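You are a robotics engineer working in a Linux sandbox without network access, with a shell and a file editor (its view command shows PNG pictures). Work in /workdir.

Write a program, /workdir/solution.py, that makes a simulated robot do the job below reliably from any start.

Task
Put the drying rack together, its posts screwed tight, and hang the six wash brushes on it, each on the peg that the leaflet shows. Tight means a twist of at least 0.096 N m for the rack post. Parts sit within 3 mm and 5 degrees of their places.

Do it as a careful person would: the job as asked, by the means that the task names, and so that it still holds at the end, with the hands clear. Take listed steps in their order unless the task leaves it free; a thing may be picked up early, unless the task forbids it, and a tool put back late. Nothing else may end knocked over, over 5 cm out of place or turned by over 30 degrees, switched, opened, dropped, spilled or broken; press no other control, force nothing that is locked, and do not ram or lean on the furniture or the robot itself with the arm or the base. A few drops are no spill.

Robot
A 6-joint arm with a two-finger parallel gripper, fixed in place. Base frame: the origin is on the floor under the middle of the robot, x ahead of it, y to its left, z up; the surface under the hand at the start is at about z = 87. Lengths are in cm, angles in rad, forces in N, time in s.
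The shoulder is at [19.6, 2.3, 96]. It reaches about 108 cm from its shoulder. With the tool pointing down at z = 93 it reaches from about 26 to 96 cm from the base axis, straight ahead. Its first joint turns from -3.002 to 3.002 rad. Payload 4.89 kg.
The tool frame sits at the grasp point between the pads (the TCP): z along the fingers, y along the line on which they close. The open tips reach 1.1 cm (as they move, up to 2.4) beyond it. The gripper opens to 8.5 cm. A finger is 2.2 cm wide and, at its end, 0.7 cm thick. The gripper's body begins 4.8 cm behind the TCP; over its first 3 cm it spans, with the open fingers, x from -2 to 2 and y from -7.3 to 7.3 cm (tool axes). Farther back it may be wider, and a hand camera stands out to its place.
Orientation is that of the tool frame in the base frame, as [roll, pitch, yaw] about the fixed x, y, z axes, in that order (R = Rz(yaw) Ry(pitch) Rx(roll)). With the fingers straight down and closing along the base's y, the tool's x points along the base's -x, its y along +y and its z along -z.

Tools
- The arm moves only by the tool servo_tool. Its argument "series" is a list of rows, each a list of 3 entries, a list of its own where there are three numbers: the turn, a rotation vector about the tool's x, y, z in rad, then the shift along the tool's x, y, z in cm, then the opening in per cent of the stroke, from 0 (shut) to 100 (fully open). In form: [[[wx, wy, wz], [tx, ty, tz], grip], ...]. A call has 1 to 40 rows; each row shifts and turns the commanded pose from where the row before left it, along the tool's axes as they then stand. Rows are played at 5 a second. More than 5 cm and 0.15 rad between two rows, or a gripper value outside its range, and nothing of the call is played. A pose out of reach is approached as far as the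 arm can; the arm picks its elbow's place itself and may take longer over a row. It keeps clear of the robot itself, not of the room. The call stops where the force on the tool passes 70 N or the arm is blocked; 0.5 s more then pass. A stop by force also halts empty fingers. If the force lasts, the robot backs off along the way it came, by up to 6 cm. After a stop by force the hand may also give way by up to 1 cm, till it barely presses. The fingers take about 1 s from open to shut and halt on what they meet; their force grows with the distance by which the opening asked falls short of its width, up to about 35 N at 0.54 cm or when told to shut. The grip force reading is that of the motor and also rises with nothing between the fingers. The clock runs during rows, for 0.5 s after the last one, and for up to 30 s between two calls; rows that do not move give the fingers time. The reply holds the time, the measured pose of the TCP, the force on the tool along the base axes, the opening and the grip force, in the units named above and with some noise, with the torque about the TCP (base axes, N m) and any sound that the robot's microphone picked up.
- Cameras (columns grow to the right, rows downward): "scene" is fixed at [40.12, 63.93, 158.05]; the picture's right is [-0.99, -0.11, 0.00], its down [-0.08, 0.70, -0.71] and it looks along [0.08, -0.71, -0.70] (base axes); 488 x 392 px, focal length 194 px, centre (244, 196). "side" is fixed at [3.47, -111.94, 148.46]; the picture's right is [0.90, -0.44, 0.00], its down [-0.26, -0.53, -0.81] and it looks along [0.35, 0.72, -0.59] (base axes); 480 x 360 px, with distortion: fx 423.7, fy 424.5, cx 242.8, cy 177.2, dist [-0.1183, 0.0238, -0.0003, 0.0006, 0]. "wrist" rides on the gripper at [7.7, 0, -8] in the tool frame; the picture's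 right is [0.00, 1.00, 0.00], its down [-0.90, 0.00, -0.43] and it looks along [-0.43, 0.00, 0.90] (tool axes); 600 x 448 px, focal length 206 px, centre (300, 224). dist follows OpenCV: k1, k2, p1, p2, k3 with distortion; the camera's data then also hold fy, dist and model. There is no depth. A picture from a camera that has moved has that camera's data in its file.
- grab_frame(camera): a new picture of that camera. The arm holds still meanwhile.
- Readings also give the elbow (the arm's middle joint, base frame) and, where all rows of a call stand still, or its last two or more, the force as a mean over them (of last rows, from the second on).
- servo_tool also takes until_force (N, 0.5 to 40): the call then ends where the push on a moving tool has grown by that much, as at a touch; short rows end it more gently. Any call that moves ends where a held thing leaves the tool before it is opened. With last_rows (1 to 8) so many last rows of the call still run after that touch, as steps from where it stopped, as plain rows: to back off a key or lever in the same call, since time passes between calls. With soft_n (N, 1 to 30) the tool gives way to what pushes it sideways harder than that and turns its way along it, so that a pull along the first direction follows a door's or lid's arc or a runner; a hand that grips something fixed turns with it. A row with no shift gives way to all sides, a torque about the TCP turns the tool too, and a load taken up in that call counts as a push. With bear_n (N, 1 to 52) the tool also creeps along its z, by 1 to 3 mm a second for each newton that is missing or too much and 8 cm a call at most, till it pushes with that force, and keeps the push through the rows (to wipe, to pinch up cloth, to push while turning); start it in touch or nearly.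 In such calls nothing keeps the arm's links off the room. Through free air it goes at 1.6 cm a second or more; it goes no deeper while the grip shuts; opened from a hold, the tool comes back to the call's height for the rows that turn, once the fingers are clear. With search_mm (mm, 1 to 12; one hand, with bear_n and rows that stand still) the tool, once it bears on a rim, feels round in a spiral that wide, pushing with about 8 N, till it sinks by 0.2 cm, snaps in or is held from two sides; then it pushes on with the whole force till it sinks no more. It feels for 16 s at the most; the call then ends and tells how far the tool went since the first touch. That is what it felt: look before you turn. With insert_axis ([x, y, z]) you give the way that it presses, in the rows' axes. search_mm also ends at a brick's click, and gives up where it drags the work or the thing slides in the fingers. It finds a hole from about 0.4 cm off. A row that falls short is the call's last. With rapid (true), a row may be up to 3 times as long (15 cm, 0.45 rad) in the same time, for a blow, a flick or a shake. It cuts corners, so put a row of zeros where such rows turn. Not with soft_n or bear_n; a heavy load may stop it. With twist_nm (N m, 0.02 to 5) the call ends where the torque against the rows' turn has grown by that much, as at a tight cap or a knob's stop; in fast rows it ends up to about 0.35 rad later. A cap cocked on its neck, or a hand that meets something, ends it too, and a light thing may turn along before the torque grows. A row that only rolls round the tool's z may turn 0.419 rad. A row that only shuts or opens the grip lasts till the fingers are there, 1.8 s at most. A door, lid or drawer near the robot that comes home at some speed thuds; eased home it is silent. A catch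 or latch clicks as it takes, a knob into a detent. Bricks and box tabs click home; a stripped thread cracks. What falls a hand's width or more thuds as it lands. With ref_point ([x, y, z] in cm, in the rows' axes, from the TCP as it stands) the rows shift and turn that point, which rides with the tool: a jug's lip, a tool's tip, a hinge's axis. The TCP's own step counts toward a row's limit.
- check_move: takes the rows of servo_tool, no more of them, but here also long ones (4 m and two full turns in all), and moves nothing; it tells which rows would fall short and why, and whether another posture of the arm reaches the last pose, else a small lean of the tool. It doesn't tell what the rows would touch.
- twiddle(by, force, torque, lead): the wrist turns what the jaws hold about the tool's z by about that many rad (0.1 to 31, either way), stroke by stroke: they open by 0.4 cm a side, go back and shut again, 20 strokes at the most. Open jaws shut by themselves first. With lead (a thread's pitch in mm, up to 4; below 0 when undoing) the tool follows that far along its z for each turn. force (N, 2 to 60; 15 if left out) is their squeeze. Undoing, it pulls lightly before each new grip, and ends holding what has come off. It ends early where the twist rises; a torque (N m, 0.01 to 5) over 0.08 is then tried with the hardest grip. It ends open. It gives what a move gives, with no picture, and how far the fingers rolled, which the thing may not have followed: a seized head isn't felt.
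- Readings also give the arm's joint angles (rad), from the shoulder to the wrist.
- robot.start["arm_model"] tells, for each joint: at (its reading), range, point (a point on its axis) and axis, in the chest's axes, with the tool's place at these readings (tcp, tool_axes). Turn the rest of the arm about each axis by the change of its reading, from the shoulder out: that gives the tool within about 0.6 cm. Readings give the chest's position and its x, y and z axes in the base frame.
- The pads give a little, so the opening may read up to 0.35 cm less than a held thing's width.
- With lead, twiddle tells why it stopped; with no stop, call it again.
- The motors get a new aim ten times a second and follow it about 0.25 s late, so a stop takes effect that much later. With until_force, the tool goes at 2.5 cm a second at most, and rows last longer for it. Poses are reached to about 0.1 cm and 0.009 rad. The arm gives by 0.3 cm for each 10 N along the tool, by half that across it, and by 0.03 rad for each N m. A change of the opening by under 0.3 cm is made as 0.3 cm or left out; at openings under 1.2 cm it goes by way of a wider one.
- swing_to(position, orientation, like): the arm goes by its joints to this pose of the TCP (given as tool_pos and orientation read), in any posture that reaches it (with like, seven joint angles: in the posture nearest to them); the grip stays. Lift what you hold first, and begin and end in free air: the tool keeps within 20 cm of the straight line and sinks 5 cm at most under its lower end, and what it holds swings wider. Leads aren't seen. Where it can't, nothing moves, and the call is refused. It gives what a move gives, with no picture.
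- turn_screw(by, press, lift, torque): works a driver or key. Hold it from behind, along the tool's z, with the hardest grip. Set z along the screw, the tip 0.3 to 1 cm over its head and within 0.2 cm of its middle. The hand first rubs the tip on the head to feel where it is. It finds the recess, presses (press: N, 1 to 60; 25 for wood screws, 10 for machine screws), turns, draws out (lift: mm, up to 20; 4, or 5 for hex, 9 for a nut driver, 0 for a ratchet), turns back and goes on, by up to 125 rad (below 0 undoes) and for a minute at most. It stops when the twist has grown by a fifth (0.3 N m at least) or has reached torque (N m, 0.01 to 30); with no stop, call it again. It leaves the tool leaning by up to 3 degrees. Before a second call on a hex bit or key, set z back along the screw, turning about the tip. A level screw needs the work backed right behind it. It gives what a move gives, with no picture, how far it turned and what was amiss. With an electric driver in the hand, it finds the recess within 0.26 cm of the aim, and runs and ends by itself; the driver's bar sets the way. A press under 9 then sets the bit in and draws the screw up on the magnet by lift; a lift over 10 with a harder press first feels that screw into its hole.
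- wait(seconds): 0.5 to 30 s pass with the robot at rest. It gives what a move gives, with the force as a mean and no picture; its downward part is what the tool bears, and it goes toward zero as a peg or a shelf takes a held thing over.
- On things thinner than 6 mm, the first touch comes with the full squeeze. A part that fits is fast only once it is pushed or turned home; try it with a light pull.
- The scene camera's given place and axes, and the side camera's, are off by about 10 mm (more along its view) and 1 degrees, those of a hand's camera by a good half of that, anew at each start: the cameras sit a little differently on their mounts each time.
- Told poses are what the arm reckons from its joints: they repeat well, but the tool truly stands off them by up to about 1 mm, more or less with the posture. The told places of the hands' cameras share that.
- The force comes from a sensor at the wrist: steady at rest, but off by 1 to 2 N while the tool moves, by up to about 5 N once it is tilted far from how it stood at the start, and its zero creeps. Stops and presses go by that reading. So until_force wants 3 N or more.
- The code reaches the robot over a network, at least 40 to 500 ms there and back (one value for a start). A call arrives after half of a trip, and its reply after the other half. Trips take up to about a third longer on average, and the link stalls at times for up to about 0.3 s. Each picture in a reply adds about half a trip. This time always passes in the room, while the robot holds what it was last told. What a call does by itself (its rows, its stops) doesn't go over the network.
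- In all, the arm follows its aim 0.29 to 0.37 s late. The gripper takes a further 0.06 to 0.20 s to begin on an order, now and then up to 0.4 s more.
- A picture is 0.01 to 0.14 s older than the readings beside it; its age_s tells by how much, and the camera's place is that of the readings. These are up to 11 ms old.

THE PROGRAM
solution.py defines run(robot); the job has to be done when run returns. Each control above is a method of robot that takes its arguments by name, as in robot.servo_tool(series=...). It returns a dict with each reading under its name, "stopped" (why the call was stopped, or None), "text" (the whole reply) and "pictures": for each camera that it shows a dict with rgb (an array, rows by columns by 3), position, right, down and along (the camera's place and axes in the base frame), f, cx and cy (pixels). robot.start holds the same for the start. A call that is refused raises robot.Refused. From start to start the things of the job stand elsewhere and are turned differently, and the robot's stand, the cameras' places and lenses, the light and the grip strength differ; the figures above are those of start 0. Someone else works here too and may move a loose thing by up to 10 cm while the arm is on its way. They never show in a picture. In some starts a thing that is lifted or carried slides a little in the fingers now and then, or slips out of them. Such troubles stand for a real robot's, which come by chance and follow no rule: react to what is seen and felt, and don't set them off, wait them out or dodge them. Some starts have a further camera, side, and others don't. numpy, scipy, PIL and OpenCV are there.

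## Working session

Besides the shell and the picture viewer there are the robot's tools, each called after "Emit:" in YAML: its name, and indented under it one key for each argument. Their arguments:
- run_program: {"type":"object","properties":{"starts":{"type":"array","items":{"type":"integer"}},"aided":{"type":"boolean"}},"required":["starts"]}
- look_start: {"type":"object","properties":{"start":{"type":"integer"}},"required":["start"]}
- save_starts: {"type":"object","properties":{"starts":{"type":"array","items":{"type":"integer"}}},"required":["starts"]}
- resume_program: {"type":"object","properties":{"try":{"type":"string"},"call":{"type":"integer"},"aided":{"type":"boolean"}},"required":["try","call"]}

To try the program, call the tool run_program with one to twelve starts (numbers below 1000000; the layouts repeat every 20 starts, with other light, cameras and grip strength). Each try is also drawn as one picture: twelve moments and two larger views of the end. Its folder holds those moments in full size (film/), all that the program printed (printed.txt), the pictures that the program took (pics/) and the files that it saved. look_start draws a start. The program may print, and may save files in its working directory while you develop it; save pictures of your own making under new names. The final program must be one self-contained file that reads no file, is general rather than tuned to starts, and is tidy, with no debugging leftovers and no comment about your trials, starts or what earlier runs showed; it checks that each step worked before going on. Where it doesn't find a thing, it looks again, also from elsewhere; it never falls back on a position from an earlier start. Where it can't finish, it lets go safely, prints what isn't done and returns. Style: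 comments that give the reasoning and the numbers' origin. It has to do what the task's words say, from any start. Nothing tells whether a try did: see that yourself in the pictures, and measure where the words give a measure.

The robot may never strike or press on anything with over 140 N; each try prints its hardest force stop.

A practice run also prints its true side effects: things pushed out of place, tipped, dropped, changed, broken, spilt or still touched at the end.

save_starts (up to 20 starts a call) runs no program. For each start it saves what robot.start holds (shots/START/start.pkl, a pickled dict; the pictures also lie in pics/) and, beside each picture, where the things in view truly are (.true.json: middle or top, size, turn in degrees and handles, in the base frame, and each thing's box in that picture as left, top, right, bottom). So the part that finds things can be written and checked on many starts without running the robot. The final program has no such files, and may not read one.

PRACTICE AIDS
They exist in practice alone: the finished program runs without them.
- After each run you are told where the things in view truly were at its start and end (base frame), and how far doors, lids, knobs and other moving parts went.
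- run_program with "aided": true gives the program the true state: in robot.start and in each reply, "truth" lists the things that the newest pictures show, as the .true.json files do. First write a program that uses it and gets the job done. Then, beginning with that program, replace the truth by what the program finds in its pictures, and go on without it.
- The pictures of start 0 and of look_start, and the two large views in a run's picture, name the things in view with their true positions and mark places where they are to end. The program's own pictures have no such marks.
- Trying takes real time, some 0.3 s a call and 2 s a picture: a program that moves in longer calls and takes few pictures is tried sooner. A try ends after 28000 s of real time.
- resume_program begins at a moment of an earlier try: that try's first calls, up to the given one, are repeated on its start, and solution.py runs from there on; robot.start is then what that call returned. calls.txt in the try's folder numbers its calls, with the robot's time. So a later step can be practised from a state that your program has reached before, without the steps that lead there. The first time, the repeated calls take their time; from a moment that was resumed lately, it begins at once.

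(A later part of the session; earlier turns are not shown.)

```bash
cd /workdir && cat src/g_job.py
```

```text
# ---------------------------------------------------------------------------------------------
# Handling: taking a thing, bringing it to its seat, and letting go.
# ---------------------------------------------------------------------------------------------
class Handler(Bench):
    """A berth is a list of poses that a thing is to go through, the last being its seat."""

    def drawn_back(self, T, distance):
        """The pose drawn back along the fingers. Where the arm is too short for that, the hand leans."""
        back = T @ shift(z=-distance)
        for away in (0.0, 0.1, 0.2):
            leaning = pose(back[:3, 3]) @ self.outward(back[:3, 3], away) @ pose(turn=back[:3, :3])
            q = self.arm.chain.joints(leaning)
            if q is not None and q[2] > 0.4:
                break
        return leaning

    def free_grips(self, thing, T, grips):
        """The grips that the hand can take on a thing at T; tight ones come last."""
        grips = [grip for grip in grips if (T @ grip.T)[2, 2] < -0.6]  # from above, within 53 degrees
        rooms = {width: self.room(thing, width=width, loaded=False) for width in {grip.opening for grip in grips}}
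        gaps = [min(rooms[grip.opening].gap(T @ grip.T, self.drawn_back(T @ grip.T, grip.clear)), 0.4)
                for grip in grips]
        return [grips[k] for k in np.argsort(np.negative(gaps), kind="stable") if gaps[k] > 0.12]

    def rough_grips(self, thing):
        """Grips from above, all along a flat thing, however it lies."""
        part, frame, grips = thing.part, level(0, 0, self.table, heading(thing.T)), []
        places = part.edges.place
        for along, deep in itertools.product(part.middle[0] + 1.9 * np.array([0, 1, -1, 2, -2, 3, -3]), (True, False)):
            piece = apply(inv(frame) @ thing.T, places[np.abs(places[:, 0] - along) < 1.1])  # what the pads cover
            if np.abs(along - part.middle[0]) < np.ptp(places[:, 0]) / 2 - 0.8:
                (x, y, z), (_, width, height) = (piece.min(0) + piece.max(0)) / 2, np.ptp(piece, axis=0)
                tips = (x, y, max(z - 0.25 - deep * min(height / 2, 1.0), 0.13))
                grips += [Grip(tips, width, round(width + 1.2, 1), lean, flip, frame=inv(thing.T) @ frame, rough=True)
                          for lean in (*LEANS, 0.7, -0.7) for flip in FLIPS]
        return grips

    def berth_for(self, thing, grip, hold, berths, reserve=0.0):
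        """The first of the berths at which the hand has room to bring the thing and to draw back."""
        room = self.room(thing, width=grip.opening, loaded=False)
        room.reserve = reserve
        for k, berth in enumerate(berths):
            hands = [T @ hold for T in berth]
            if room.gap(*hands, self.drawn_back(hands[-1], grip.clear)) > reserve:
                return k
        return None

    def serving(self, thing, grips, berths):
        """The grips that serve at a berth; first those that leave play for a slide in the fingers."""
        return (grip for reserve in (0.1, 0.02) for grip in grips
                if self.berth_for(thing, grip, grip.T, berths, reserve) is not None)

    def approach(self, T, grips):
        """Bring the open hand before a thing at T, for the first of these grips that a way leads to."""
        for grip in grips:
            if abs(self.arm.width - grip.opening) > 0.25:
                self.arm.fingers(grip.opening)
            way = self.way_to(self.drawn_back(T @ grip.T, grip.clear))
            if way:
                self.arm.go(*way)
                return grip
        return None

    def take(self, thing, berths, grips=None):
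        """Grip a thing, if possible in a way that serves at a berth, after a last close look."""
        name, free = thing.part.name, self.free_grips(thing, thing.T, grips or thing.part.grips)
        rough = self.free_grips(thing, thing.T, self.rough_grips(thing)) if thing in self.flat else []
        choice = [grip for kind in (self.serving(thing, free, berths), free, rough)
                  for grip in sorted(kind, key=thing.tried.count)]
        choice.sort(key=lambda grip: sum(norm(grip.place - place) < 1.1 for place in thing.missed))
        grip = self.approach(thing.T, choice)
        if grip is None:
            thing.lost = True
            self.drag_clear(thing)
            raise Trouble("the fingers can't get at the %s as it lay" % name)
        found = self.measure(thing, thing.T, [self.snap()], IN_PLANE)
        if not found.good:
            thing.lost = True
            raise Trouble("the %s is not where it was" % name)
        self.settle(thing, found.T)
        at = thing.T @ grip.T
        thing.tried.append(grip)
        thing.missed.append(grip.place)
        if self.room(thing, width=grip.opening).gap(at) < 0.05:
            raise Trouble("the %s lies too close to something for this grip" % name)
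        thing.lost, thing.tight = True, False  # until it is in the hand: a failed grip may shift it
        self.arm.go(self.drawn_back(at, grip.clear - 1.0), stride=1.0)
        if self.arm.feel(at, 6.0, stride=0.5) and apart(self.arm.T, at) > 0.3:
            raise Trouble("the fingers met something %.1f cm before the %s" % (apart(self.arm.T, at), name))
        self.shut_hand(thing, grip)

    def drag_clear(self, thing):
        """Draw a lying thing sideways, away from what it lies against, with the finger tips resting
        on it. A post rolls under them and goes half as far, so they start as far back as they can."""
        part, along = thing.part, thing.T[:3, np.argmax(thing.part.size)]
        if thing is self.base or abs(along[2]) > 0.5:
            return
        top = apply(thing.T, part.edges.place)[:, 2].max() + tip_reach(self.arm.fingers(1.4))
        room, side = self.room(thing), unit(np.cross(along, Z))
        away = max((side, -side), key=lambda way: room.distances(
            frame_points(part.blocks(pose(1.5 * way) @ thing.T)))[1:].min())
        for back, flip in itertools.product((0.7, 0.0), FLIPS):
            at = pose(np.r_[thing.middle[:2], top] - back * away) @ hand_turn(bearing(away) + flip)
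            drag = pose((1.8 + 2 * back) * away)
            way = room.gap(at, drag @ at) > -0.05 and self.way_to(raised(at, 1.5))
            if way:
                self.arm.go(*way)
                self.arm.feel(raised(at, self.table + tip_reach(1.4) - top), 4.0)
                pressed = raised(self.arm.T, -0.15)
                self.arm.play(self.arm.route([pressed, drag @ pressed], stride=0.15), settle=3)
                return self.lift(3.0)

    def shut_hand(self, thing, grip):
        width = self.arm.fingers(grip.shut)
        if grip.rough and width > 0.3:
            grip.width = width
        if abs(width - grip.width) > 0.35:
            self.arm.fingers(grip.opening)
            raise Trouble("the fingers shut to %.1f cm on the %s" % (width, thing.part.name))
        self.held, self.grip, self.hold = thing, grip, inv(thing.T) @ self.arm.T
        thing.lost, thing.seat, thing.missed = False, None, []

    def lift(self, height):
        self.arm.go(raised(self.arm.aim, height), stride=0.7)

    def lift_off(self, height):
        """Lift the held thing off its place. It can slide in the fingers and stay behind, on its pin
        or among its neighbours, so before it is carried it is looked at, and lifted by what it lacks."""
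        def lowest():
            return apply(self.held.T, self.held.part.edges.place)[:, 2].min()

        wanted = lowest() + height
        self.lift(height)
        for _ in range(0 if self.grip.rough else 3):
            self.regard_held(self.snap())
            if lowest() > wanted - 0.5:
                break
            self.lift(wanted - lowest())

    def hold_lost(self):
        """Whether the held thing is gone. The pads' give makes a held thing read up to 0.35 cm narrower."""
        return self.arm.emptied or self.arm.width < self.grip.width - 0.35

    def open_hand(self):
        self.held.T, self.held.lost, self.held = self.arm.T @ inv(self.hold), True, None
        self.arm.fingers(self.grip.opening)

    def let_go(self):
        self.open_hand()
        self.arm.go(self.drawn_back(self.arm.aim, self.grip.clear), stride=1.0)

    def regard_held(self, view):
        """See how the thing sits in the fingers: it can slide along the pads and turn between them.
        So near the camera a long slide is beyond one fit's reach, and is tried step by step downward."""
        if self.hold_lost():
            raise Trouble("it slipped out of the fingers")
        T = view.hand @ inv(self.hold)
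        guesses = [(T, (0.15, 0.06, 0.05, 0.006, 0.015, 0.01))]
        guesses += [(raised(T, -drop), (0.25, 0.08, 0.3, 0.01, 0.025, 0.02)) for drop in np.arange(0.2, 3, 0.5)]
        guesses += [(T, (far, 0.1, far, 0.015, 0.2 * far, 0.02)) for far in (0.5, 1.2, 2.5)]
        found = self.follow(self.held, [view], guesses, self.hold @ shift(z=1.5))
        if found.score < 0.4:
            name = self.held.part.name
            self.set_down()
            raise Trouble("the %s can't be made out in the fingers" % name)
        self.held.T, self.hold = found.T, inv(found.T) @ view.hand

    def regard_host(self, host, views):
        """See where the base or the rail is now. True if it is seen."""
        base, rail = self.base, self.rail
        if host is base:
            found = self.follow(base, views, [(base.T, (far, 0, 0, 0.08 * far)) for far in (0.08, 0.3, 1.0)])
            if found.good:
                self.settle(base, found.T)
            return found.good
        # The whole rack tells where its rail is, even if the fingers hide that. The rail itself
        # tells how far the brushes have tipped it over the front of the posts' shoulders.
        rack, edge = self.measure(base, base.T, views, (0.2, 0.2, 0.1, 0.004, 0.004, 0.01), RAIL_SEAT), shift(y=-0.9)
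        found = self.measure(rail, rack.T @ rail.seat, views, (0.03, 0.03, 0.02, 0.02, 0.001, 0.002), edge)
        if rack.good or found.good:
            tipped = np.clip(step_between(rack.T @ RAIL_SEAT, found.T)[3], 0, 0.08)
            rail.T, rail.seat = found.T, RAIL_SEAT @ edge @ spin(X, tipped) @ inv(edge)
        return rack.good or found.good

    def bring(self, thing, host, seats, stand_offs, lift, low_over=None):
        """Bring a thing to the last stand-off before one of its seats on the host, and return that
        seat. At each stand-off one view shows both the thing and the host, so that the errors of
        the camera and of the arm cancel."""
        def berths():
            return [[host.T @ shift(*offset) @ seat for offset in [*stand_offs, (0, 0, 0)]] for seat in seats]

        if not self.held:
            self.take(thing, berths())
            self.lift_off(lift)
        k = None if self.grip.rough else self.berth_for(thing, self.grip, self.hold, berths())
        if k is None:
            self.set_down(lambda T: any(self.serving(thing, self.free_grips(thing, T, thing.part.grips), berths())))
            raise Trouble("the %s has to be taken another way" % thing.part.name)
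        if low_over is not None and (self.arm.T @ inv(self.hold))[2, 3] < self.table + 6:
            # Carry it low over the table, and raise it only in front of the rack.
            via = self.base.T @ low_over @ self.hold
            if self.room().gap(via) > 0.5 and self.way_to(via):
                self.travel(via)
        last = len(stand_offs) - 1
        for stage in [*range(last + 1), last, last]:
            self.travel(berths()[k][stage] @ self.hold)
            view = self.snap()
            self.regard_held(view)
            if not self.regard_host(host, [view]):
                self.base.lost = True
                raise Trouble("the %s is not where it was" % host.part.name)
            error = step_between(berths()[k][stage], thing.T)
            if stage == last and norm(error[:3]) < 0.25 and norm(error[3:]) < 0.03:
                break
        self.arm.go(berths()[k][last] @ self.hold, stride=0.5)
        # The arm's least turn, 0.009 rad, moves a post's foot by 0.13 cm: make up for it by a shift.
        for _ in range(2):
            error = np.array(stand_offs[last]) - self.offset(host, seats[k])
            if norm(error) > 0.07:
                self.arm.go(pose(host.T[:3, :3] @ error) @ self.arm.aim)
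        return seats[k]

    def offset(self, host, seat):
        """Where the held thing is, from its seat, in the host's axes."""
        return (inv(host.T) @ self.arm.T @ inv(self.hold))[:3, 3] - seat[:3, 3]

    def lower(self, seat, enough):
        """Lower the held thing onto its seat on the base, by feel. If it stops higher than `enough`
        it bears on a rim: then rub it round in small circles till it drops in, or take it up again."""
        start, high = self.arm.aim, self.offset(self.base, seat)[2]
        bottom = raised(start, -high - 0.5)
        for radius in (0.0, 0.2, 0.35, 0.5):  # friction takes 0.1 cm off each
            if radius:
                pressed = raised(start, self.arm.T[2, 3] - start[2, 3] - 0.17)  # the arm gives this much at 5 N
                self.arm.play([shift(x, y) @ pressed for x, y in circle(0, 0, radius)[::2]] + [pressed])
            self.arm.feel(bottom, 9.0, stride=0.2)
            high = self.offset(self.base, seat)[2]
            if high < enough:
                return
        self.arm.go(start, stride=0.5)
        raise Trouble("the %s stopped %.1f cm over its seat" % (self.held.part.name, high))

    def set_down(self, serves=lambda T: True):
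        """Lay the held thing on a free patch of table, if possible in a pose that serves."""
        part, rough, room = self.held.part, self.grip.rough, self.room(width=self.grip.opening)
        poses = [level(x, y, 0, yaw + np.pi / 2) @ pose(-apply(rest, part.middle) * (1, 1, 0)) @ rest
                 for rest in (part.rests[0], np.eye(4)) for y in (-13, -17, -10, -20)
                 for x in (0, -5, 5, -10, 10) for yaw in ROUND]
        # Other people's things lie to the right of the patch where the parts were laid out.
        poses = [self.desk @ T for T in poses if apply(T, part.edges.place)[:, 0].max() < 13.5]
        rolled = spin(X, np.arctan2(*self.held.T[2, 1:3]) if rough else 0.0)  # the fingers stay upright
        hands = [(T, room.grounded(T @ rolled @ self.hold, self.table + 0.1)) for T in poses]
        roomy = [(T, hand) for T, hand in hands if hand[2, 2] < -0.6
                 and room.gap(hand, raised(hand, 3), hand @ shift(z=-5)) > (3.0 if rough else 1.2)]
        for _, hand in itertools.chain((pair for pair in roomy if serves(pair[0])), roomy):
            way = self.way_to(raised(hand, 3))
            if way:
                self.arm.go(*way)
                self.arm.feel(raised(hand, -1.5), 4.0)
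                return self.ease_over() if rough and self.arm.width < part.size[2] + 0.3 else self.let_go()
        raise Trouble("there is no room to lay the %s down" % part.name)
< truncated lines 264-339 >
..._grips(thing, thing.T, thing.part.grips)

        places = [thing.T for thing in self.things]
        self.settle(self.base, T)
        fine = all(thing.seat is not None or thing.lost or len(grips(thing)) > 3 for thing in (*self.dishes, self.rail))
        for thing, seat in zip((*self.dishes, *self.posts, self.rail), (*DISH_SEATS, *POST_SEATS, RAIL_SEAT)):
            thing.T = T @ seat
        fine = fine and all(brush.lost or any(self.serving(brush, grips(brush), [[self.rail.T @ seat]]))
                            for brush, seat in zip(self.brushes, BRUSH_SEATS))
        for thing, place in zip(self.things, places):
            thing.T = place
        return fine

    def best_stand(self, sliding):
        """The nearest place for the base where it faces the front, leaves room for the fingers
        round the other things, and has its studs in reach. If it is to slide, the way must be free."""
        now, room = inv(self.desk) @ self.base.T, self.room(self.base, loaded=False)

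        def gap(T):
            return room.distances(frame_points(BASE.blocks(self.desk @ T)[:1]))[3:].min()

        def cost(T):
            return (apart(T, now) + 10 * abs(np.sin(heading(T) - heading(now)))
                    + 20 * max(self.shortfall(self.desk @ T) + 0.6, 0) + 6 * max(2.2 - gap(T), 0))

        # The leaflet may stand askew by a quarter: the more to a side, the more to the front.
        stands = [level(x, y, 0, yaw) for x in np.arange(-10, 11.0) for y in np.arange(-14, 0.1, 0.5)
                  for yaw in np.arange(-6, 7) * 0.1 if y <= -0.25 * abs(x) - 12.2 * abs(yaw) - 0.4]
        least = min(0.7, gap(now)) - 0.1
        for T in sorted(stands, key=cost):
            between = [now @ nudge(step_between(now, T) * s) for s in np.linspace(0, 1, 8)[1:-1]] if sliding else []
            if gap(T) > 0.7 and all(gap(step) > least for step in between) and self.workable(self.desk @ T):
                return self.desk @ T
        return self.desk

    def turn_base(self):
        """The brushes can't be hung from the leaflet's side, so the recesses must face the front."""
        base = self.base
        self.know(base)
        if not self.held and base.T[2, 3] < self.table + 0.35 and base.T[:3, 1] @ self.desk[:3, 1] > 0.94:
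            return
        goal = self.best_stand(False)
        if not self.held:
            self.take(base, [[raised(goal, CARRY), goal]])
        # It is turned in front of its place, clear of the leaflet, the way round that the wrist
        # allows. It can tip in the fingers, so it is looked at, and levelled, stage by stage.
        start, (x, y, _) = self.on_table(self.arm.T @ inv(self.hold)), apply(self.desk, (0, -7.5, 0))
        yaws = [heading(T @ inv(self.hold)) for T in self.arm.way(start @ self.hold, goal @ self.hold, swing=1.1)]
        for T in [start, *(level(x, y, self.table, yaw) for yaw in [heading(start), *yaws]), goal]:
            for _ in range(2):
                self.arm.go(raised(T, CARRY) @ self.hold, stride=1.0, swing=0.08)
                self.regard_held(self.snap())
                if lean(base.T) < 0.04:
                    break
        self.arm.go(raised(goal, CARRY) @ self.hold, stride=1.0)
        self.arm.feel(raised(goal, -0.6) @ self.hold, 12.0)  # the base weighs 10 N
        self.leave_base()

    def draw_base(self):
        """Slide the base, with its dishes, nearer if a stud is out of reach."""
        base = self.base
        for _ in range(3):
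            if self.held:
                self.leave_base()
            self.know(base)
            if self.shortfall(base.T) < 0.5 or any(post.tight for post in self.posts):
                return
            goal = self.best_stand(True)
            if self.shortfall(goal) > self.shortfall(base.T) - 0.5:
                return
            self.take(base, [[goal]], FILLED_BASE_GRIPS)
            self.arm.feel(goal @ self.hold, 30.0, stride=0.5)
            self.leave_base()

    def leave_base(self):
        base = self.base
        self.let_go()
        self.settle(base, self.on_table(base.T))
        if not self.regard_host(base, self.look(base.middle, 20, (0, 0.8, -0.8))):
            base.lost = True
            raise Trouble("the base is not where it was put")

    # The parts, in the leaflet's order.

    def put_dish(self, k):
        dish, seat = self.dishes[k], DISH_SEATS[k]
        self.know(dish)
        if self.seated(dish, seat):
            return
        seats = sorted((seat, seat @ spin(Z, np.pi)), key=lambda T: -(self.base.T @ T)[:3, 0] @ dish.T[:3, 0])
        # Over its recess the dish hides that recess's ends, so the first look is from in front of it.
        self.lower(self.bring(dish, self.base, seats, [(0, -4.5, 2.0), (0, 0, 1.6)], 2.0), 0.3)
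        self.let_go()
        self.confirm(dish, seat, [self.snap()])

    def put_post(self, k):
        post, seat = self.posts[k], POST_SEATS[k]
        self.know(post)
        if post.tight and self.seated(post, seat):
            return
        # Before it is screwed, the post rests 0.45 cm over its seat; on top of the stud, 1.25 cm.
        if self.held or POST.astray(post.T, self.base.T @ raised(seat, 0.3)) > 1.2:
            seats = [seat @ spin(Z, turn - np.pi / 2) for turn in ROUND]
            # It is carried 5.7 cm over the table: should it slide by 2 cm, it still clears pins and studs.
            self.lower(self.bring(post, self.base, seats, [(0, -1.5, 3.7), (0, 0, 2.2)], 4.5), 0.85)
            if lean(self.arm.T @ DOWN) > 0.04:
                self.let_go()
                raise Trouble("the post stands on its stud, and has to be taken from above")
        else:
            self.take(post, [], POST.grips[:len(ROUND)])
        self.screw(post, self.base.T @ seat)
        views = self.look(apply(post.T, (0, 0, 10)), 24, (0.5, -0.5, 0, 1.0, -1.0), -0.6)
        self.confirm(post, seat, views, (0.4, 0, 0, 0))

    def screw(self, post, stud):
        """Centre the hand over the stud, and turn the post that it holds there until it is tight."""
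        post.T, post.lost, self.held = stud, True, None
        self.arm.fingers(2.8)
        self.arm.go(level(*stud[:2, 3], self.arm.aim[2, 3], heading(self.arm.aim)) @ DOWN, stride=0.5)
        for _ in range(2):  # the thread has four turns of 1 mm, and a call rolls three
            self.arm.adopt(self.robot.twiddle(by=31, force=25, torque=TWIST, lead=1.0))
            post.tight = "torque asked" in self.arm.stopped
            if post.tight:
                break
        self.arm.fingers(3.6)
        self.arm.go(self.drawn_back(self.arm.aim, stud[2, 3] + POST_TOP + 3.8 - self.arm.aim[2, 3]), stride=1.0)
        if not post.tight:
            raise Trouble("the post does not come tight")

    def put_rail(self):
        rail, seat = self.rail, RAIL_SEAT
        self.know(rail)
        if self.seated(rail, seat):
            return
        self.bring(rail, self.base, [seat], [(0, -4.0, 2.8), (0, 0, 2.8)], 2.0, shift(0, -11, 2.5))
        self.lower(seat, 0.3)
        # The holes' play lets the brushes tip the rail by up to 5 degrees, unless it already bears
        # on the pins from behind. So draw it forward by that play, 0.13 cm, before letting go.
        here, forward = self.arm.T, pose(-0.15 * self.base.T[:3, 1])
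        self.arm.go(raised(here, 0.25), forward @ raised(here, 0.25), forward @ raised(here, 0.03), stride=0.1)
        self.let_go()
        self.confirm(rail, seat, [self.snap()])

    def hang_brush(self, k):
        brush, rail, seat = self.brushes[k], self.rail, BRUSH_SEATS[k]
        hung = raised(seat, -EYE_PLAY)
        self.know(brush)
        if brush.seat is not None:
            return
        if not self.held and apart(brush.T, rail.T @ hung) < 1.7:  # somewhere along its peg
            return self.square_brush(brush, hung, self.face_brush(brush, hung), 0.3)
        self.bring(brush, rail, [seat], [(0, -3.6, 0), (0, -2.5, 0)], 2.0, level(PEGS[k] / 2, -7.0, 3.0, np.pi / 2))
        start = self.arm.aim
        self.arm.feel(pose(-self.offset(rail, seat)[1] * rail.T[:3, 1]) @ start, 3.0, stride=0.2)
        if self.offset(rail, seat)[1] < -0.3:
            self.arm.go(start, stride=0.5)
            raise Trouble("the %s met the peg's knob" % brush.part.name)
        self.arm.go(raised(self.arm.aim, 0.07 - EYE_PLAY), stride=0.1)
        self.let_go()
        self.square_brush(brush, hung, self.grip, 0.2)

    def check_brush(self, k):
        """A brush that slips from the fingers can strike those that hang, so each gets a second look."""
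        self.brushes[k].seat = None
        self.hang_brush(k)

    def face_brush(self, brush, seat):
        """Bring the open hand before a brush on its peg, and return the grip that it is ready for."""
        place = self.rail.T @ seat
        grip = self.approach(place, self.serving(brush, brush.part.grips, [[place]]))
        if grip is None:
            raise Trouble("the hand can't get before the %s" % brush.part.name)
        return grip

    def regard_hung(self, brush, seat):
        """By how much a brush on its peg has slid to the front, and turned. As the peg fixes its
        height, a view from just before it tells these to 0.1 cm and 0.025 rad."""
        view = self.snap()
        self.settle(brush, self.rail.T @ seat)
        self.regard_host(self.rail, [view])
        place, doubts = self.rail.T @ seat, [(0.05, 0.06, 0.4, 0.1, 0.04, 0.02), (0.08, 0.08, 1.2, 0.3, 0.1, 0.04)]
        near, far = (self.measure(brush, place, [view], doubt, np.eye(4)) for doubt in doubts)
        found = far if far.score > near.score + 0.05 else near
        brush.T, brush.lost = found.T, not found.good
        if brush.lost:
            raise Trouble("the %s is not seen on its peg" % brush.part.name)
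        return apply(inv(place) @ found.T, (-3, 0, 0))[2], step_between(place, found.T)[3]

    def square_brush(self, brush, seat, grip, slack):
        """If the brush before the hand has slid or turned on its peg, take it again, which turns it
        square, and move it most of the way back: the measure has its error, too."""
        slid, turned = self.regard_hung(brush, seat)
        if lean(self.rail.T) > 0.04:  # about half of the task's 5 degrees
            self.level_rail()
            grip = self.face_brush(brush, seat)
            slid, turned = self.regard_hung(brush, seat)
        if abs(slid) > slack or abs(turned) > 0.07:
            here, there = (self.rail.T @ seat @ shift(z=share * slid) @ grip.T for share in (1.0, 0.2))
            self.arm.go(here, stride=0.7)
            self.shut_hand(brush, grip)
            self.arm.go(raised(here, 0.25), raised(there, 0.25), raised(there, 0.07), stride=0.1)
            self.let_go()
            slid, turned = self.regard_hung(brush, seat)
        if abs(slid) > 0.35 or abs(turned) > 0.09:
            raise Trouble("the %s does not hang square" % brush.part.name)
        brush.seat = RAIL_SEAT @ seat

    def level_rail(self):
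        """With each touch of a brush the rail creeps back on the posts, and tips. Its lower edge is
        then hindmost, so a nudge from behind, with the side of the fingers, rights it."""
        tips, back = tip_reach(self.arm.fingers(1.4)), self.base.T[:3, 1]
        for x, side, tilt in itertools.product((0, -3.8, 3.8), (-np.pi / 2, np.pi / 2), (0, 0.3, -0.3)):
            edge = self.base.T @ RAIL_SEAT @ shift(x, RAIL_HALF + 1.1, -0.4)  # a finger is 2.2 cm wide
            at = edge @ spin(Y, tilt) @ hand_turn(side) @ shift(z=-tips)
            behind = pose(1.5 * back) @ at
            way = self.room(self.rail).gap(at) > 0.5 and self.way_to(behind)
            if way:
                self.arm.go(*way)
                self.arm.feel(pose(-0.25 * back) @ at, 3.0, stride=0.1)
                self.arm.go(behind, stride=1.0)
                self.rail.T, self.rail.seat = self.base.T @ RAIL_SEAT, RAIL_SEAT
                return

    def inspect(self):
        """Look the rack over from two sides, with the hand well clear of it. What is not seen in
        its place is to be done again. The brushes hide the posts, but the rail vouches for those."""
        target = apply(self.base.T, (0, 0, 11))
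        front = self.from_front(target)
        views = [view for side in (0.45, -0.45)
                 for view in self.look(target, 27, front + side * np.array([1, 0.5, 1.6, 0]), -0.6)]
        self.regard_host(self.base, views)
        for thing in self.things:
            if thing.seat is not None and not (thing in self.posts and self.rail.seat is not None):
                fits = [self.measure(thing, thing.T, [view], (0.3, 0.2, 0.03, 0.03)) for view in views]
                there = [found.good and thing.part.astray(found.T, thing.T) < 0.8 for found in fits if found.count > 60]
                if there and not any(there):
                    thing.seat, thing.lost = None, True

    def attempt(self, name, step, *details):
        """Try a step until it works. Each try begins with what is known by then."""
        for count in range(10):
            try:
                if count:
                    self.recover()
                if count % 4 == 3 and self.held not in (None, self.base):
                    self.set_down()  # to take it afresh, in another way
                step(*details)
                return True
            except (Trouble, self.robot.Refused, ValueError) as trouble:  # the last: a fit with nothing to go by
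                print("%s: %s" % (name, trouble))
                if isinstance(trouble, Missing):
                    break
        return False

    def assemble(self):
        """Go through the leaflet's steps. Only a brush can be left out without harm to the rest."""
        frame = [("turn the base", self.turn_base), ("left dish", self.put_dish, 0), ("right dish", self.put_dish, 1),
                 ("draw the base near", self.draw_base), ("right post", self.put_post, 1),
                 ("left post", self.put_post, 0), ("rail", self.put_rail)]
        brushes = [(part.name, self.hang_brush, k) for k, part in enumerate(BRUSHES)]
        for step in frame + brushes + [(name, self.check_brush, k) for name, _, k in brushes[::-1]]:
            if not self.attempt(*step):
                self.attempt("let go", self.empty_hand)
                if step in frame:
                    return

    def work(self):
        parts = [*self.dishes, *self.posts, self.rail, *self.brushes]
        if self.attempt("find the desk", self.find_desk) and self.attempt("survey", self.survey):
            for _ in range(3):
                self.assemble()
                self.attempt("inspect", self.inspect)
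                if all(thing.seat is not None for thing in parts):
                    break
        missing = [thing.part.name for thing in parts if thing.seat is None]
        print("Not in place: %s." % ", ".join(missing) if missing else "The rack is built, and the brushes hang on it.")


def run(robot):
    Job(robot).work()
```

View /workdir/runs/053_start341/film.png

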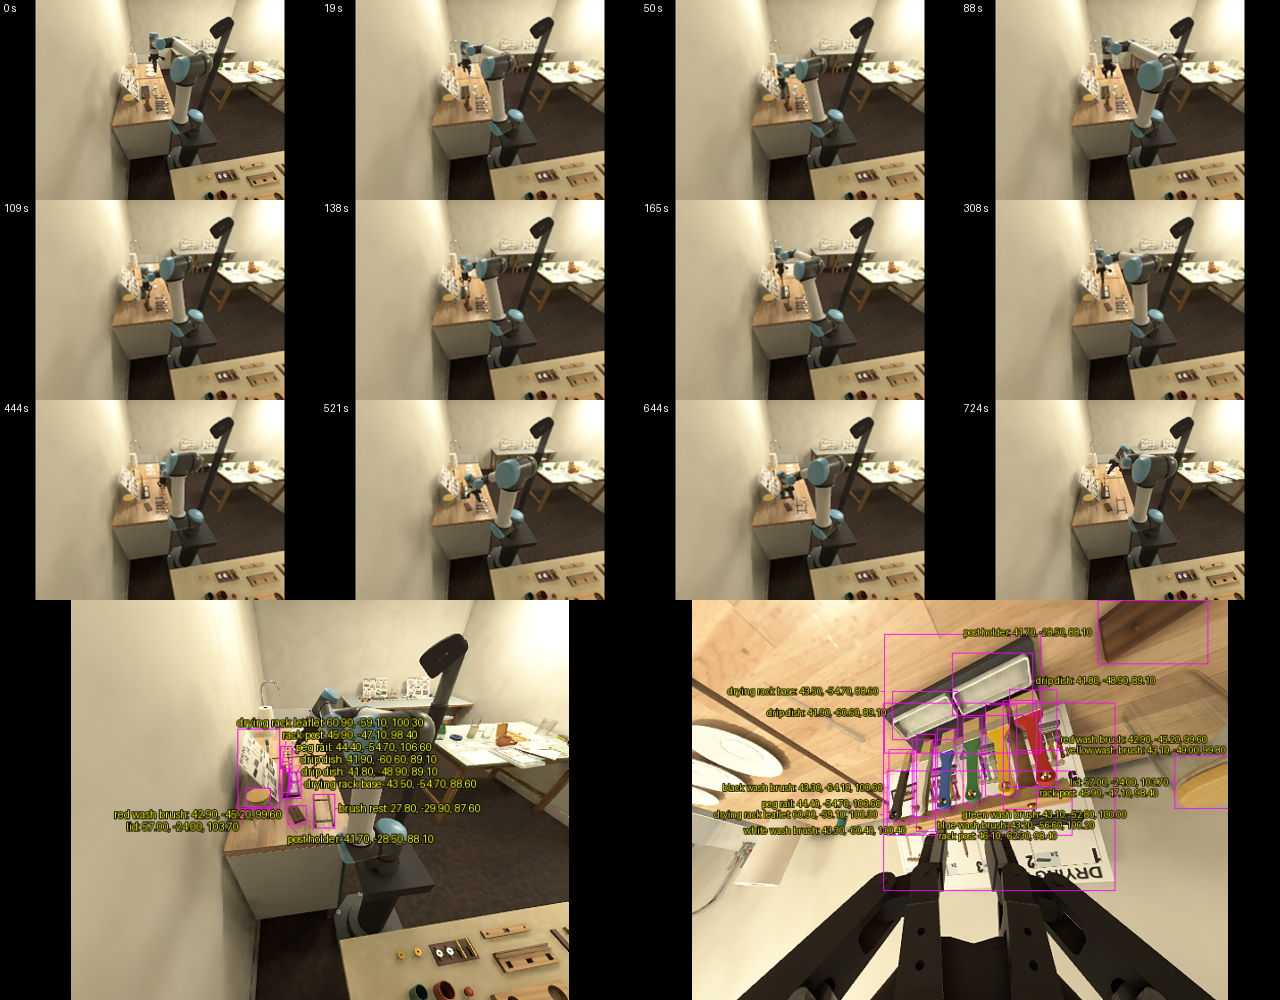

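```bash
cd /workdir && cat dev.sh && cat src/x_dev.py && cat tools/mkresume.py && ls src && grep -n "def way_to" -A48 src/f_bench.py
```

```text
#!/bin/bash
cd /workdir; ./build.sh a_geom b_arm c_vision c_search d_parts e_room f_bench g_job x_dev "$@"


import pickle, time as _time
np.set_printoptions(precision=3, suppress=True, linewidth=220)
LOG = []; NOTES = []
def _dev():
    global run
    calls = [0]
    class Spy:
        def __init__(self, robot):
            self._r = robot; self.start = robot.start; self.Refused = robot.Refused
        def __getattr__(self, name):
            f = getattr(self._r, name)
            def g(**k):
                r = f(**k); calls[0] += 1
                if r.get('truth') is not None: Spy.truth = r['truth']
                if name == 'grab_frame': Spy.raw = np.asarray(r['pictures']['wrist']['rgb']).astype(np.uint8)
                if name != 'grab_frame':
                    odd = [(a, str(b)[:120]) for a, b in r.items() if not a.startswith('stopped') and a not in ('text','pictures','truth','time','tool_pos','orientation','contact_force','ft_torque','grip_width','finger_force','joint angles','elbow','chest position','chest axes',"joints allow a turn about the tool's z of") and 'mean' not in a]
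                    print('    #%d %s t%.0f' % (calls[0], name[:5], r['time']), len(k.get('series', [])), {a: b for a, b in k.items() if a not in ('series', 'insert_axis')} or '', r['tool_pos'], 'F', r['contact_force'], 'w', r['grip_width'], (r.get('stopped') or '')[:70], odd or '')
                return r
            return g
    Spy.truth = None
    snap, measure, attempt, offset = Bench.snap, Bench.measure, Job.attempt, Job.offset
    def snap2(self):
        v = snap(self); v.n = len(LOG); v.truth = Spy.truth
        LOG.append(dict(call=calls[0], jpg=cv2.imencode('.png', Spy.raw)[1], f=v.f, centre=v.centre, hand=v.hand, width=v.width, truth=Spy.truth, mount=self.lens.mount, told=self.lens.told,
                        state=[(t.T, t.lost, t.seat) for t in self.things], desk=self.desk, fixtures=list(self.fixtures), held=self.things.index(self.held) if self.held else None, hold=self.hold,
                        grip=vars(self.grip) if self.grip else None, doubt_px=self.lens.doubt_px))
        print('    #%d view %d' % (calls[0], v.n))
        return v
    def measure2(self, thing, T, views, doubt, pivot=None):
        f = measure(self, thing, T, views, doubt, pivot)
        if not quiet[0]:
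            print('      fit %s v%s s%.2f l%.2f n%d' % (thing.part.name, [v.n for v in views], f.support, f.likeness, f.count), 'step', step_between(T, f.T), 'mid', apply(f.T, thing.part.middle))
        return f
    quiet = [0]
    def hush(name):
        old = getattr(Bench, name)
        def new(self, *a, **k):
            quiet[0] += 1; t0 = _time.process_time()
            try: r = old(self, *a, **k)
            finally: quiet[0] -= 1
            rs = r if isinstance(r, list) else [r]
            print('      %s %s cpu %.1f' % (name, a[0].part.name if name == 'spot' else '', _time.process_time() - t0), *['[%s s%.2f l%.2f n%d]' % (f.T[:3, 3].round(1), f.support, f.likeness, f.count) for f in rs[:3] if f.T is not None])
            return r
        setattr(Bench, name, new)
    hush('spot'); hush('sight_base')
    def attempt2(self, name, *step):
        print('==', name, '#%d' % calls[0], 'cpu %.0f' % _time.process_time())
        def spy(*a):
            try: step[0](*a)
            except Trouble as t: NOTES.append('#%d %s: %s' % (calls[0], name, t)); raise
        r = attempt(self, name, spy, *step[1:])
        if name.startswith('find') and self.lens: print('   mount', step_between(self.lens.told, self.lens.mount), 'desk', self.desk[:3, 3], np.degrees(heading(self.desk)))
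        return r
    def offset2(self, host, seat):
        o = offset(self, host, seat); print('      offset', o); return o
    Bench.snap, Bench.measure, Job.attempt, Job.offset = snap2, measure2, attempt2, offset2
    plain = run
    def run(robot):
        try: plain(Spy(robot))
        finally:
            pickle.dump(LOG, open('log.pkl', 'wb')); print(' ' * 1900); print('\n'.join(NOTES)); print('cpu %.0f' % _time.process_time())
_dev()
"""mkresume.py RUN CALL body.py : writes src/z_res.py, which restores the job's state as of that call"""
import sys,glob,pickle,base64
run=glob.glob('/workdir/runs/%s*'%sys.argv[1])[0]; call=int(sys.argv[2])
G=pickle.load(open(run+'/log.pkl','rb'))
after=[g for g in G if g['call']>call]; g=after[0] if after else G[-1]
first=[h for h in G if all(s[0] is not None for s in h['state'])][0]
keep={k:g[k] for k in ('told','mount','doubt_px','desk','fixtures','state')}; keep['first']=first['state']
keep={k:pickle.loads(pickle.dumps(v)) for k,v in keep.items()}
def plain(v):
    import numpy as np
    if isinstance(v,np.ndarray): return {'a':v.round(6).tolist()}
    if isinstance(v,(list,tuple)): return [plain(x) for x in v]
    if isinstance(v,np.bool_): return bool(v)
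    return v
open('/workdir/src/z_res.py','w').write('''

def _un(v):
    return np.array(v['a']) if isinstance(v, dict) else [_un(x) for x in v] if isinstance(v, list) else v
_S = {k: _un(v) for k, v in %r.items()}
def _restore(job):
    job.lens = Lens(_S['told']); job.lens.mount = _S['mount']; job.lens.doubt_px = _S['doubt_px']
    job.desk = _S['desk']; job.fixtures = [tuple(b) for b in _S['fixtures']]
    for t, (T, lost, seat) in zip(job.things, _S['first']):
        if t in job.brushes: job.settle(t, T)
        t.T = T
    for twins in (job.dishes, job.posts): twins.sort(key=lambda t: t.middle @ job.desk[:3, 0])
    for t, (T, lost, seat) in zip(job.things, _S['state']):
        t.T, t.lost, t.seat = T, lost, seat; t.tight = t in job.posts and seat is not None
'''%{k:plain(v) for k,v in keep.items()})
a_geom.py
b_arm.py
c_search.py
c_vision.py
d_parts.py
e_room.py
exp_head.py
f_bench.py
g_job.py
x_dev.py
x_exp.py
y1.py
y10.py
y11.py
y12.py
y13.py
y14.py
y15.py
y16.py
y2.py
y3.py
y4.py
y5.py
y6.py
y7.py
y8.py
y9.py
z_arg.py
z_res.py
80:    def way_to(self, goal):
81-        foot = self.arm.chain.foot
82-        middle = bearing(goal[:3, 3] + self.arm.aim[:3, 3] - 2 * foot)
83-        # Stations: before the base and its left end, at an easy reach, and before either end of the way.
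84-        stations = [*apply(self.desk, [(0, -12, 0), (-12, -8, 0)])[:, :2],
85-                    foot[:2] + 50 * np.array([np.cos(middle), np.sin(middle)]),
86-                    *(T[:2, 3] - 12 * self.desk[:2, 1] for T in (self.arm.aim, goal))]
87-        return self.room().path(self.arm.aim, goal, self.table + np.array([6, 8, 11, 15, 20, 25, 31]), stations)
88-
89-    def travel(self, goal, **pace):
90-        way = self.way_to(goal)
91-        if way is None:
92-            raise Trouble("no clear way leads to %s" % np.round(goal[:3, 3]))
93-        self.arm.go(*way, **pace)
94-
95-    # Looking.
96-
97-    def snap(self):
98-        picture = self.robot.grab_frame(camera="wrist")["pictures"]["wrist"]
99-        if self.lens is None:
100-            self.lens = Lens(inv(self.arm.T) @ told_camera(picture))
101-        # The picture's axes are given more finely than the tool's angles.
102-        hand = pose(self.arm.T[:3, 3], (told_camera(picture) @ inv(self.lens.told))[:3, :3])
103-        if self.held:
104-            self.held.T = hand @ inv(self.hold)
105-        return View(picture, hand, self.arm.width, self.lens)
106-
107-    def view_from(self, goal):
108-        """A view from this pose, or from as near to it as an empty hand gets. None if no way leads there."""
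109-        way = self.way_to(goal)
110-        if way is None:
111-            return None
112-        try:
113-            self.arm.go(*way)
114-        except Trouble:
115-            if self.held:
116-                raise
117-        return self.snap()
118-
119-    def look(self, target, distance, sides, tilt=0.0, most=1):
120-        """Views of a place from the first `most` of these sides that the arm can get to. The
121-        sides count from the inward one; where the arm is too short, the hand leans outward."""
122-        views, inward = [], self.inward(target)
123-        for side in sides:
124-            room = self.room()
125-            turns = (self.outward(target, away) @ hand_turn(inward + side, tilt) for away in (0.0, 0.2, 0.4, 0.6))
126-            poses = (gaze(self.lens.mount, target, turn, distance) for turn in turns)
127-            taken = (self.view_from(T) for T in poses if room.gap(T, raised(T, -2)) > 2.0)
128-            views += itertools.islice(filter(None, taken), 1)
```

```bash
cd /workdir && cat src/e_room.py
```

```text
# ---------------------------------------------------------------------------------------------
# Keeping clear: the arm is a set of spheres, what stands about is a set of boxes.
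# ---------------------------------------------------------------------------------------------
# The robot's own camera mast and its head, triangulated in pictures of the scene camera. The
# mast is 4 cm thick, and the arm refuses to come within 1.5 cm of it.
MAST = [block((-13.2, -20.4, 80), (-6.2, -13.4, 160)), block((-11, -21, 151), (3, -7, 162))]
PAST_MAST = -1.78  # rad: with the first joint over this, the elbow passes beside the mast


def hand_spheres(width):
    """Rows of x, y, z and radius, in the tool's axes: fingers, links, body and camera."""
    half, tip = width / 2, tip_reach(width)
    finger = [(x, half + 0.4, tip - back, 0.42) for x in (-0.75, 0, 0.75) for back in (0.38, 1.2)]
    finger += [(x, half + 0.65, tip - 1.45, 0.6) for x in (-0.4, 0.4)]  # the rib on its back
    finger += [(0, half + 1.0, tip - 2.6, 1.2), (0, half + 1.5, tip - 4.5, 1.8),
               (0, half / 2 + 3.0, -4.6, 2.2), (0, 4.3, -7.0, 2.5)]
    body = [(0, 0, -7.6, 3.0), (0, 0, -11.0, 4.2), (0, 0, -15.0, 4.2), (0, 0, -19.0, 4.5),
            (8.3, 0, -9.3, 2.9), (5.0, 0, -11.5, 2.2)]
    return np.vstack([finger, np.multiply(finger, (1, -1, 1, 1)), body])


def frame_points(blocks):
    """Spheres of no size over the boxes' edges and faces: they stand for a part that moves."""
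    points = np.vstack([apply(middle, box(*[np.linspace(-h, h, 2 + int(2 * h / 1.7)) for h in half]))
                        for middle, half in blocks])
    return np.c_[points, np.zeros(len(points))]


class Room:
    """Gaps between the arm, with what it holds, and a set of boxes, the first being the table."""

    MARGINS = (1.2, 0.55)  # cm, wished for and least: rows cut corners, and places are known only so well

    def __init__(self, arm, blocks, load=None, width=None):
        self.arm = arm
        self.reserve = 0.0  # rad that the joints keep in hand, beyond the least
        blocks = blocks + MAST
        self.into = np.array([inv(middle) for middle, _ in blocks])
        self.half = np.array([half for _, half in blocks])
        self.hand = hand_spheres(arm.width if width is None else width)
        if load is not None:
            self.hand = np.vstack([self.hand, load])

    def distances(self, spheres):
        """The gap from each box to the nearest of these spheres."""
        out = np.abs(spheres[:, :3] @ self.into[:, :3, :3].transpose(0, 2, 1)
                     + self.into[:, None, :3, 3]) - self.half[:, None]
        return (norm(np.maximum(out, 0), axis=2) + np.minimum(out.max(2), 0) - spheres[:, 3]).min(1)

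    def grounded(self, T, z):
        """The pose moved up or down till the lowest point of the hand and its load is at height z."""
        return shift(z=z - (apply(T, self.hand[:, :3])[:, 2] - self.hand[:, 3]).min()) @ T

    def gaps(self, T):
        """The gap to each box and the joint angles; None for a pose that the arm can't take, or
        only with its elbow or its wrist all but straight."""
        q = self.arm.chain.joints(T)
        if q is None or min(self.arm.chain.spare(q) - 0.03, q[2] - 0.28, abs(np.sin(q[4])) - 0.15) < self.reserve:
            return None, None
        hand = np.c_[apply(T, self.hand[:, :3]), self.hand[:, 3]]
        return self.distances(np.vstack([hand, self.arm.chain.spheres(T, q)])), q

    def gap(self, *poses):
        """The least gap at these poses; far below zero if one of them is out of reach. The table
        is known to within 0.1 cm, so any gap to it counts as ample."""
        least = np.inf
        for T in poses:
            gaps = self.gaps(T)[0]
            if gaps is None or gaps[0] < 0:
                return -100.0
            least = min(least, gaps[1:].min())
        return least

    def passes(self, start, goal, least):
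        last = self.arm.chain.joints(start)
        for T in self.arm.way(start, goal, stride=1.2, swing=0.08):
            gaps, q = self.gaps(T)
            if gaps is None or (gaps < least).any() or (last is not None and np.abs(q - last).max() > 0.5):
                return False
            last = q
        return True

    def path(self, start, goal, heights, stations):
        """The shortest clear way: straight, or backing off, rising and passing by a station."""
        here, there = self.gaps(start)[0], self.gaps(goal)[0]
        if there is None or there.min() < -0.1:
            return None
        # The hand may leave, or come to, a box that is nearer than the margin, but no nearer.
        nearest = there if here is None else np.minimum(here, there)
        nearest[-len(MAST):] = np.minimum(nearest[-len(MAST):], 0.15)  # its boxes include a margin

        def raised(T, z):
            return pose((T[0, 3], T[1, 3], max(T[2, 3], z)), T[:3, :3])

        ways = []
        for z, back, fore in itertools.product([0, *heights], (0, 6), (0, 6)):
            leave, come = start @ shift(z=-back), goal @ shift(z=-fore)
            a, b = raised(leave, z), raised(come, z)
            middles = [[], [pose(a[:3, 3], b[:3, :3])], [pose(b[:3, 3], a[:3, :3])]]
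            for x, y in stations:
                spot = (x, y, max(a[2, 3], b[2, 3]))
                middles.append([pose(spot, a[:3, :3]), pose(spot, b[:3, :3])])
            ways += [[start, leave, a, *middle, b, come, goal] for middle in middles]
        ways = [[start] + [b for a, b in zip(way, way[1:]) if not np.allclose(a, b)] for way in ways]
        ways.sort(key=lambda way: sum(apart(a, b) + 2.0 for a, b in zip(way, way[1:])))
        known = {}

        def clear(a, b, margin):
            key = a.tobytes(), b.tobytes(), margin
            if key not in known:
                known[key] = self.passes(a, b, np.minimum(nearest, margin) - 0.15)
            return known[key]

        return next((way[1:] or [goal] for margin in self.MARGINS for way in ways
                     if all(clear(a, b, margin) for a, b in zip(way, way[1:]))), None)


def hand_turn(side, tilt=0.0):
    """Fingers down with the camera toward the heading `side`, then tipped toward the camera."""
    return spin(Z, side) @ spin(Y, -tilt) @ DOWN


def gaze(mount, target, turn, distance):
    """The tool's pose that shows the target 15 degrees over the picture's middle, off the fingers."""
    sight = apply(mount, distance * np.array([0, -np.sin(0.26), np.cos(0.26)]))
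    return pose(np.asarray(target) - turn[:3, :3] @ sight, turn[:3, :3])
```

```bash
cd /workdir && cat > solution.py <<'EOF'
def run(robot):
    for k, v in robot.start.items():
        if k not in ("pictures", "arm_model", "truth"):
            print(k, ":", v)
    robot.grab_frame(camera="scene")
    robot.grab_frame(camera="wrist")
EOF
```

```text
(no output)
```

Emit:
resume_program:
  try: "053_start341"
  call: 219

```text
start 341: the program ran to its end; ended at 640 s after 2 calls; force stops 0; side effects: none; picture: runs/054_start341/film.png
truly, at the start (base frame, cm): drying rack base middle [43.5, -54.7, 88.6], turned -89.0 degrees; drip dish middle [32.7, -51.1, 87.8], turned -77.0 degrees; drip dish middle [30.1, -66.1, 87.8], turned -98.0 degrees; peg rail middle [20.7, -55.8, 87.8], turned -94.0 degrees; red wash brush middle [26.5, -31.8, 88.5], turned -94.0 degrees; yellow wash brush middle [27.6, -19.6, 88.5], turned -94.0 degrees; green wash brush middle [26.3, -40.0, 88.5], turned -94.0 degrees; blue wash brush middle [27.7, -23.7, 88.5], turned -94.0 degrees; white wash brush middle [27.0, -36.0, 88.5], turned -94.0 degrees; black wash brush middle [27.8, -27.8, 88.5], turned -94.0 degrees; rack post middle [40.7, -25.4, 97.6], turned -73.0 degrees; rack post middle [42.6, -31.5, 97.6], turned -73.0 degrees; brush rest middle [27.8, -29.9, 87.6], turned -94.0 degrees; lid middle [57.0, -24.0, 103.7], turned 180.0 degrees; post holder middle [41.7, -28.5, 88.1], turned -73.0 degrees; drying rack leaflet middle [60.9, -59.1, 100.3], turned -87.0 degrees
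truly, at the end (base frame, cm): drying rack base middle [43.5, -54.7, 88.6], turned -89.0 degrees; drip dish middle [41.8, -48.9, 89.1], turned -89.0 degrees; drip dish middle [41.9, -60.6, 89.1], turned -89.0 degrees; peg rail middle [44.4, -54.7, 106.6], turned -89.0 degrees; red wash brush middle [42.9, -45.2, 99.6], turned -88.0 degrees; yellow wash brush middle [43.1, -49.0, 99.8], turned -89.0 degrees; green wash brush middle [43.1, -52.8, 100.0], turned -89.0 degrees; blue wash brush middle [43.2, -56.6, 100.2], turned -89.0 degrees; white wash brush middle [27.0, -36.0, 88.5], turned -94.0 degrees; black wash brush middle [27.8, -27.8, 88.5], turned -94.0 degrees; rack post middle [45.9, -47.1, 98.4], turned 115.0 degrees; rack post middle [46.1, -62.3, 98.4], turned 114.0 degrees; brush rest middle [27.8, -29.9, 87.6], turned -94.0 degrees; post holder middle [41.7, -28.5, 88.1], turned -73.0 degrees; art cupboard drawer middle [37.6, -50.0, 73.9], slid to 0.0 (shut 0.0, open 44.5); glass storage jar middle [57.0, -24.0, 95.2], turned 180.0 degrees
truly, parts that move: art cupboard drawer slides from 0 (shut) to 445 (open) mm: 0 at the start, 0 to 0 on the way, 0 at the end
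stopped : None
text : time: 639.3
tool_pos: [31.21, -37.3, 95.58]
orientation: [-3.123, -1.238, -0.003]
contact_force: [1.4, 0.2, -2.4]
ft_torque: [-0.15, -0.38, -0.05]
grip_width: 2.75
finger_force: 0.0
joint angles: [-1.873, 0.017, 0.0, 2.36, 1.644, 0.456, 0.789]
elbow: [6.41, -0.9, 138.49]
out of reach, approached as far as the arm can: row 1 (row 1: the arm would meet the robot's body; short by 0.8 cm and 0.0 rad)
joints allow a turn about the tool's z of: [2.269, -3.84]
chest position: [0.01, -0.0, 96.01]
chest axes: [[1.0, 0.0, 0.0], [0.0, 1.0, 0.0], [0.0, 0.0, 1.0]]
time : 639.3
tool_pos : [31.21, -37.3, 95.58]
orientation : [-3.123, -1.238, -0.003]
contact_force : [1.4, 0.2, -2.4]
ft_torque : [-0.15, -0.38, -0.05]
grip_width : 2.75
finger_force : 0.0
joint angles : [-1.873, 0.017, 0.0, 2.36, 1.644, 0.456, 0.789]
elbow : [6.41, -0.9, 138.49]
out of reach, approached as far as the arm can : row 1 (row 1: the arm would meet the robot's body; short by 0.8 cm and 0.0 rad)
joints allow a turn about the tool's z of : [2.269, -3.84]
chest position : [0.01, -0.0, 96.01]
chest axes : [[1.0, 0.0, 0.0], [0.0, 1.0, 0.0], [0.0, 0.0, 1.0]]
```

```bash
cd /workdir && cp my/final_053.py solution.py && sed -n 262,342p src/g_job.py
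```

```text
                return self.ease_over() if rough and self.arm.width < part.size[2] + 0.3 else self.let_go()
        raise Trouble("there is no room to lay the %s down" % part.name)

    def ease_over(self):
        """Let go of a thing that stands on edge, and tip it onto its flat side with one finger.
        That finger rises as it pushes, or the thing would only slide along."""
        thing = self.held
        self.open_hand()
        start = self.room().grounded(self.arm.aim, self.table + thing.part.size[2] + 0.15)
        push = (self.grip.opening / 2 + thing.part.size[2] + 0.3) * (0.4 * Z - unit(thing.T[:3, 2] * (1, 1, 0)))
        self.arm.go(start, pose(push) @ start, pose(push + 4 * Z) @ start, stride=0.4)

    def recover(self):
        """After trouble: note if the held thing is gone, and bring empty fingers clear."""
        self.arm.aim = self.arm.T.copy()
        if self.held and self.hold_lost():
            self.open_hand()
        room, back = self.room(), self.drawn_back(self.arm.aim, 5.0)
        if not self.held and room.gap(self.arm.aim) < 1.0 and room.gaps(back)[0] is not None:
            self.arm.play(self.arm.route([back], stride=1.0))

    def empty_hand(self):
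        """Put down what the hand still holds: on a free patch, or else on whatever lies below it."""
        try:
            if self.held:
                self.set_down()
        except Trouble:
            self.recover()
            if self.held:
                self.arm.feel(raised(self.arm.aim, self.table - self.arm.aim[2, 3]), 4.0, stride=0.5)
                self.let_go()


# ---------------------------------------------------------------------------------------------
# The job.
# ---------------------------------------------------------------------------------------------
TWIST = 0.15  # N m: the task's 0.096 and half as much again, for the noise of the wrist's sensor
CARRY = 2.6  # cm: the base just passes over the loose parts, and can't tip or fall far


class Job(Handler):
    def know(self, thing):
        """Make sure of the base's place, and of this thing's."""
        for one in (self.base, thing):
            if one.lost:
                self.find(one)

    def seated(self, thing, seat):
        """Whether a thing, where it was last seen, is within the task's 3 mm of a seat on the base."""
        if thing.seat is None and thing is not self.held and not thing.lost:
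            if thing.part.astray(thing.T, self.base.T @ seat) < 0.3:
                thing.seat = seat
        return thing.seat is not None

    def confirm(self, thing, seat, views, doubt=IN_PLANE):
        """Check in these views that a thing that was just let go is on its seat on the base."""
        self.settle(thing, self.base.T @ seat)  # there it would hide some of the base
        self.regard_host(self.base, views)
        found = self.measure(thing, self.base.T @ seat, views, doubt)
        thing.T, thing.lost = found.T, not found.good
        if not self.seated(thing, seat):
            thing.lost = True
            raise Trouble("the %s is not seen in its place" % thing.part.name)

    # The base.

    def shortfall(self, T):
        """By how much the farther stud of a base at T is out of reach for a hand that points down
        and brings the post."""
        chain = self.arm.chain
        far = max(norm(apply(T, (*stud, 0))[:2] - chain.foot[:2]) for stud in STUDS)
        return far - chain.radius(self.table + STUD_TOP + 1.0 + POST.grips[0].T[2, 3])

    def workable(self, T):
        """Whether, with the base at T, the hand would get at the dishes and the rail, and then,
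        with the rack built, at the brushes."""
        def grips(thing):
            return self.free_grips(thing, thing.T, thing.part.grips)

        places = [thing.T for thing in self.things]
        self.settle(self.base, T)
```

```bash
cd /workdir && grep -l "fell .* short\|robot's body" runs/*/printed.txt | head -40; echo; grep -h "robot's body" runs/0[3-4]*/printed.txt | cut -c1-260 | head -30; ls runs/054_start341 runs/054_start341/pics | head -20
```

```text
runs/011_start13/printed.txt
runs/011_start3/printed.txt
runs/011_start5/printed.txt
runs/011_start9/printed.txt
runs/012_start13/printed.txt
runs/013_start18/printed.txt
runs/015_start0/printed.txt
runs/017_start16/printed.txt
runs/018_start17/printed.txt
runs/019_start25/printed.txt
runs/019_start5/printed.txt
runs/053_start341/printed.txt
runs/054_start341/printed.txt

runs/054_start341:
calls.txt
film
film.png
pics
printed.txt
solution.py

runs/054_start341/pics:
254_scene.json
254_scene.png
255_wrist.json
255_wrist.png
```

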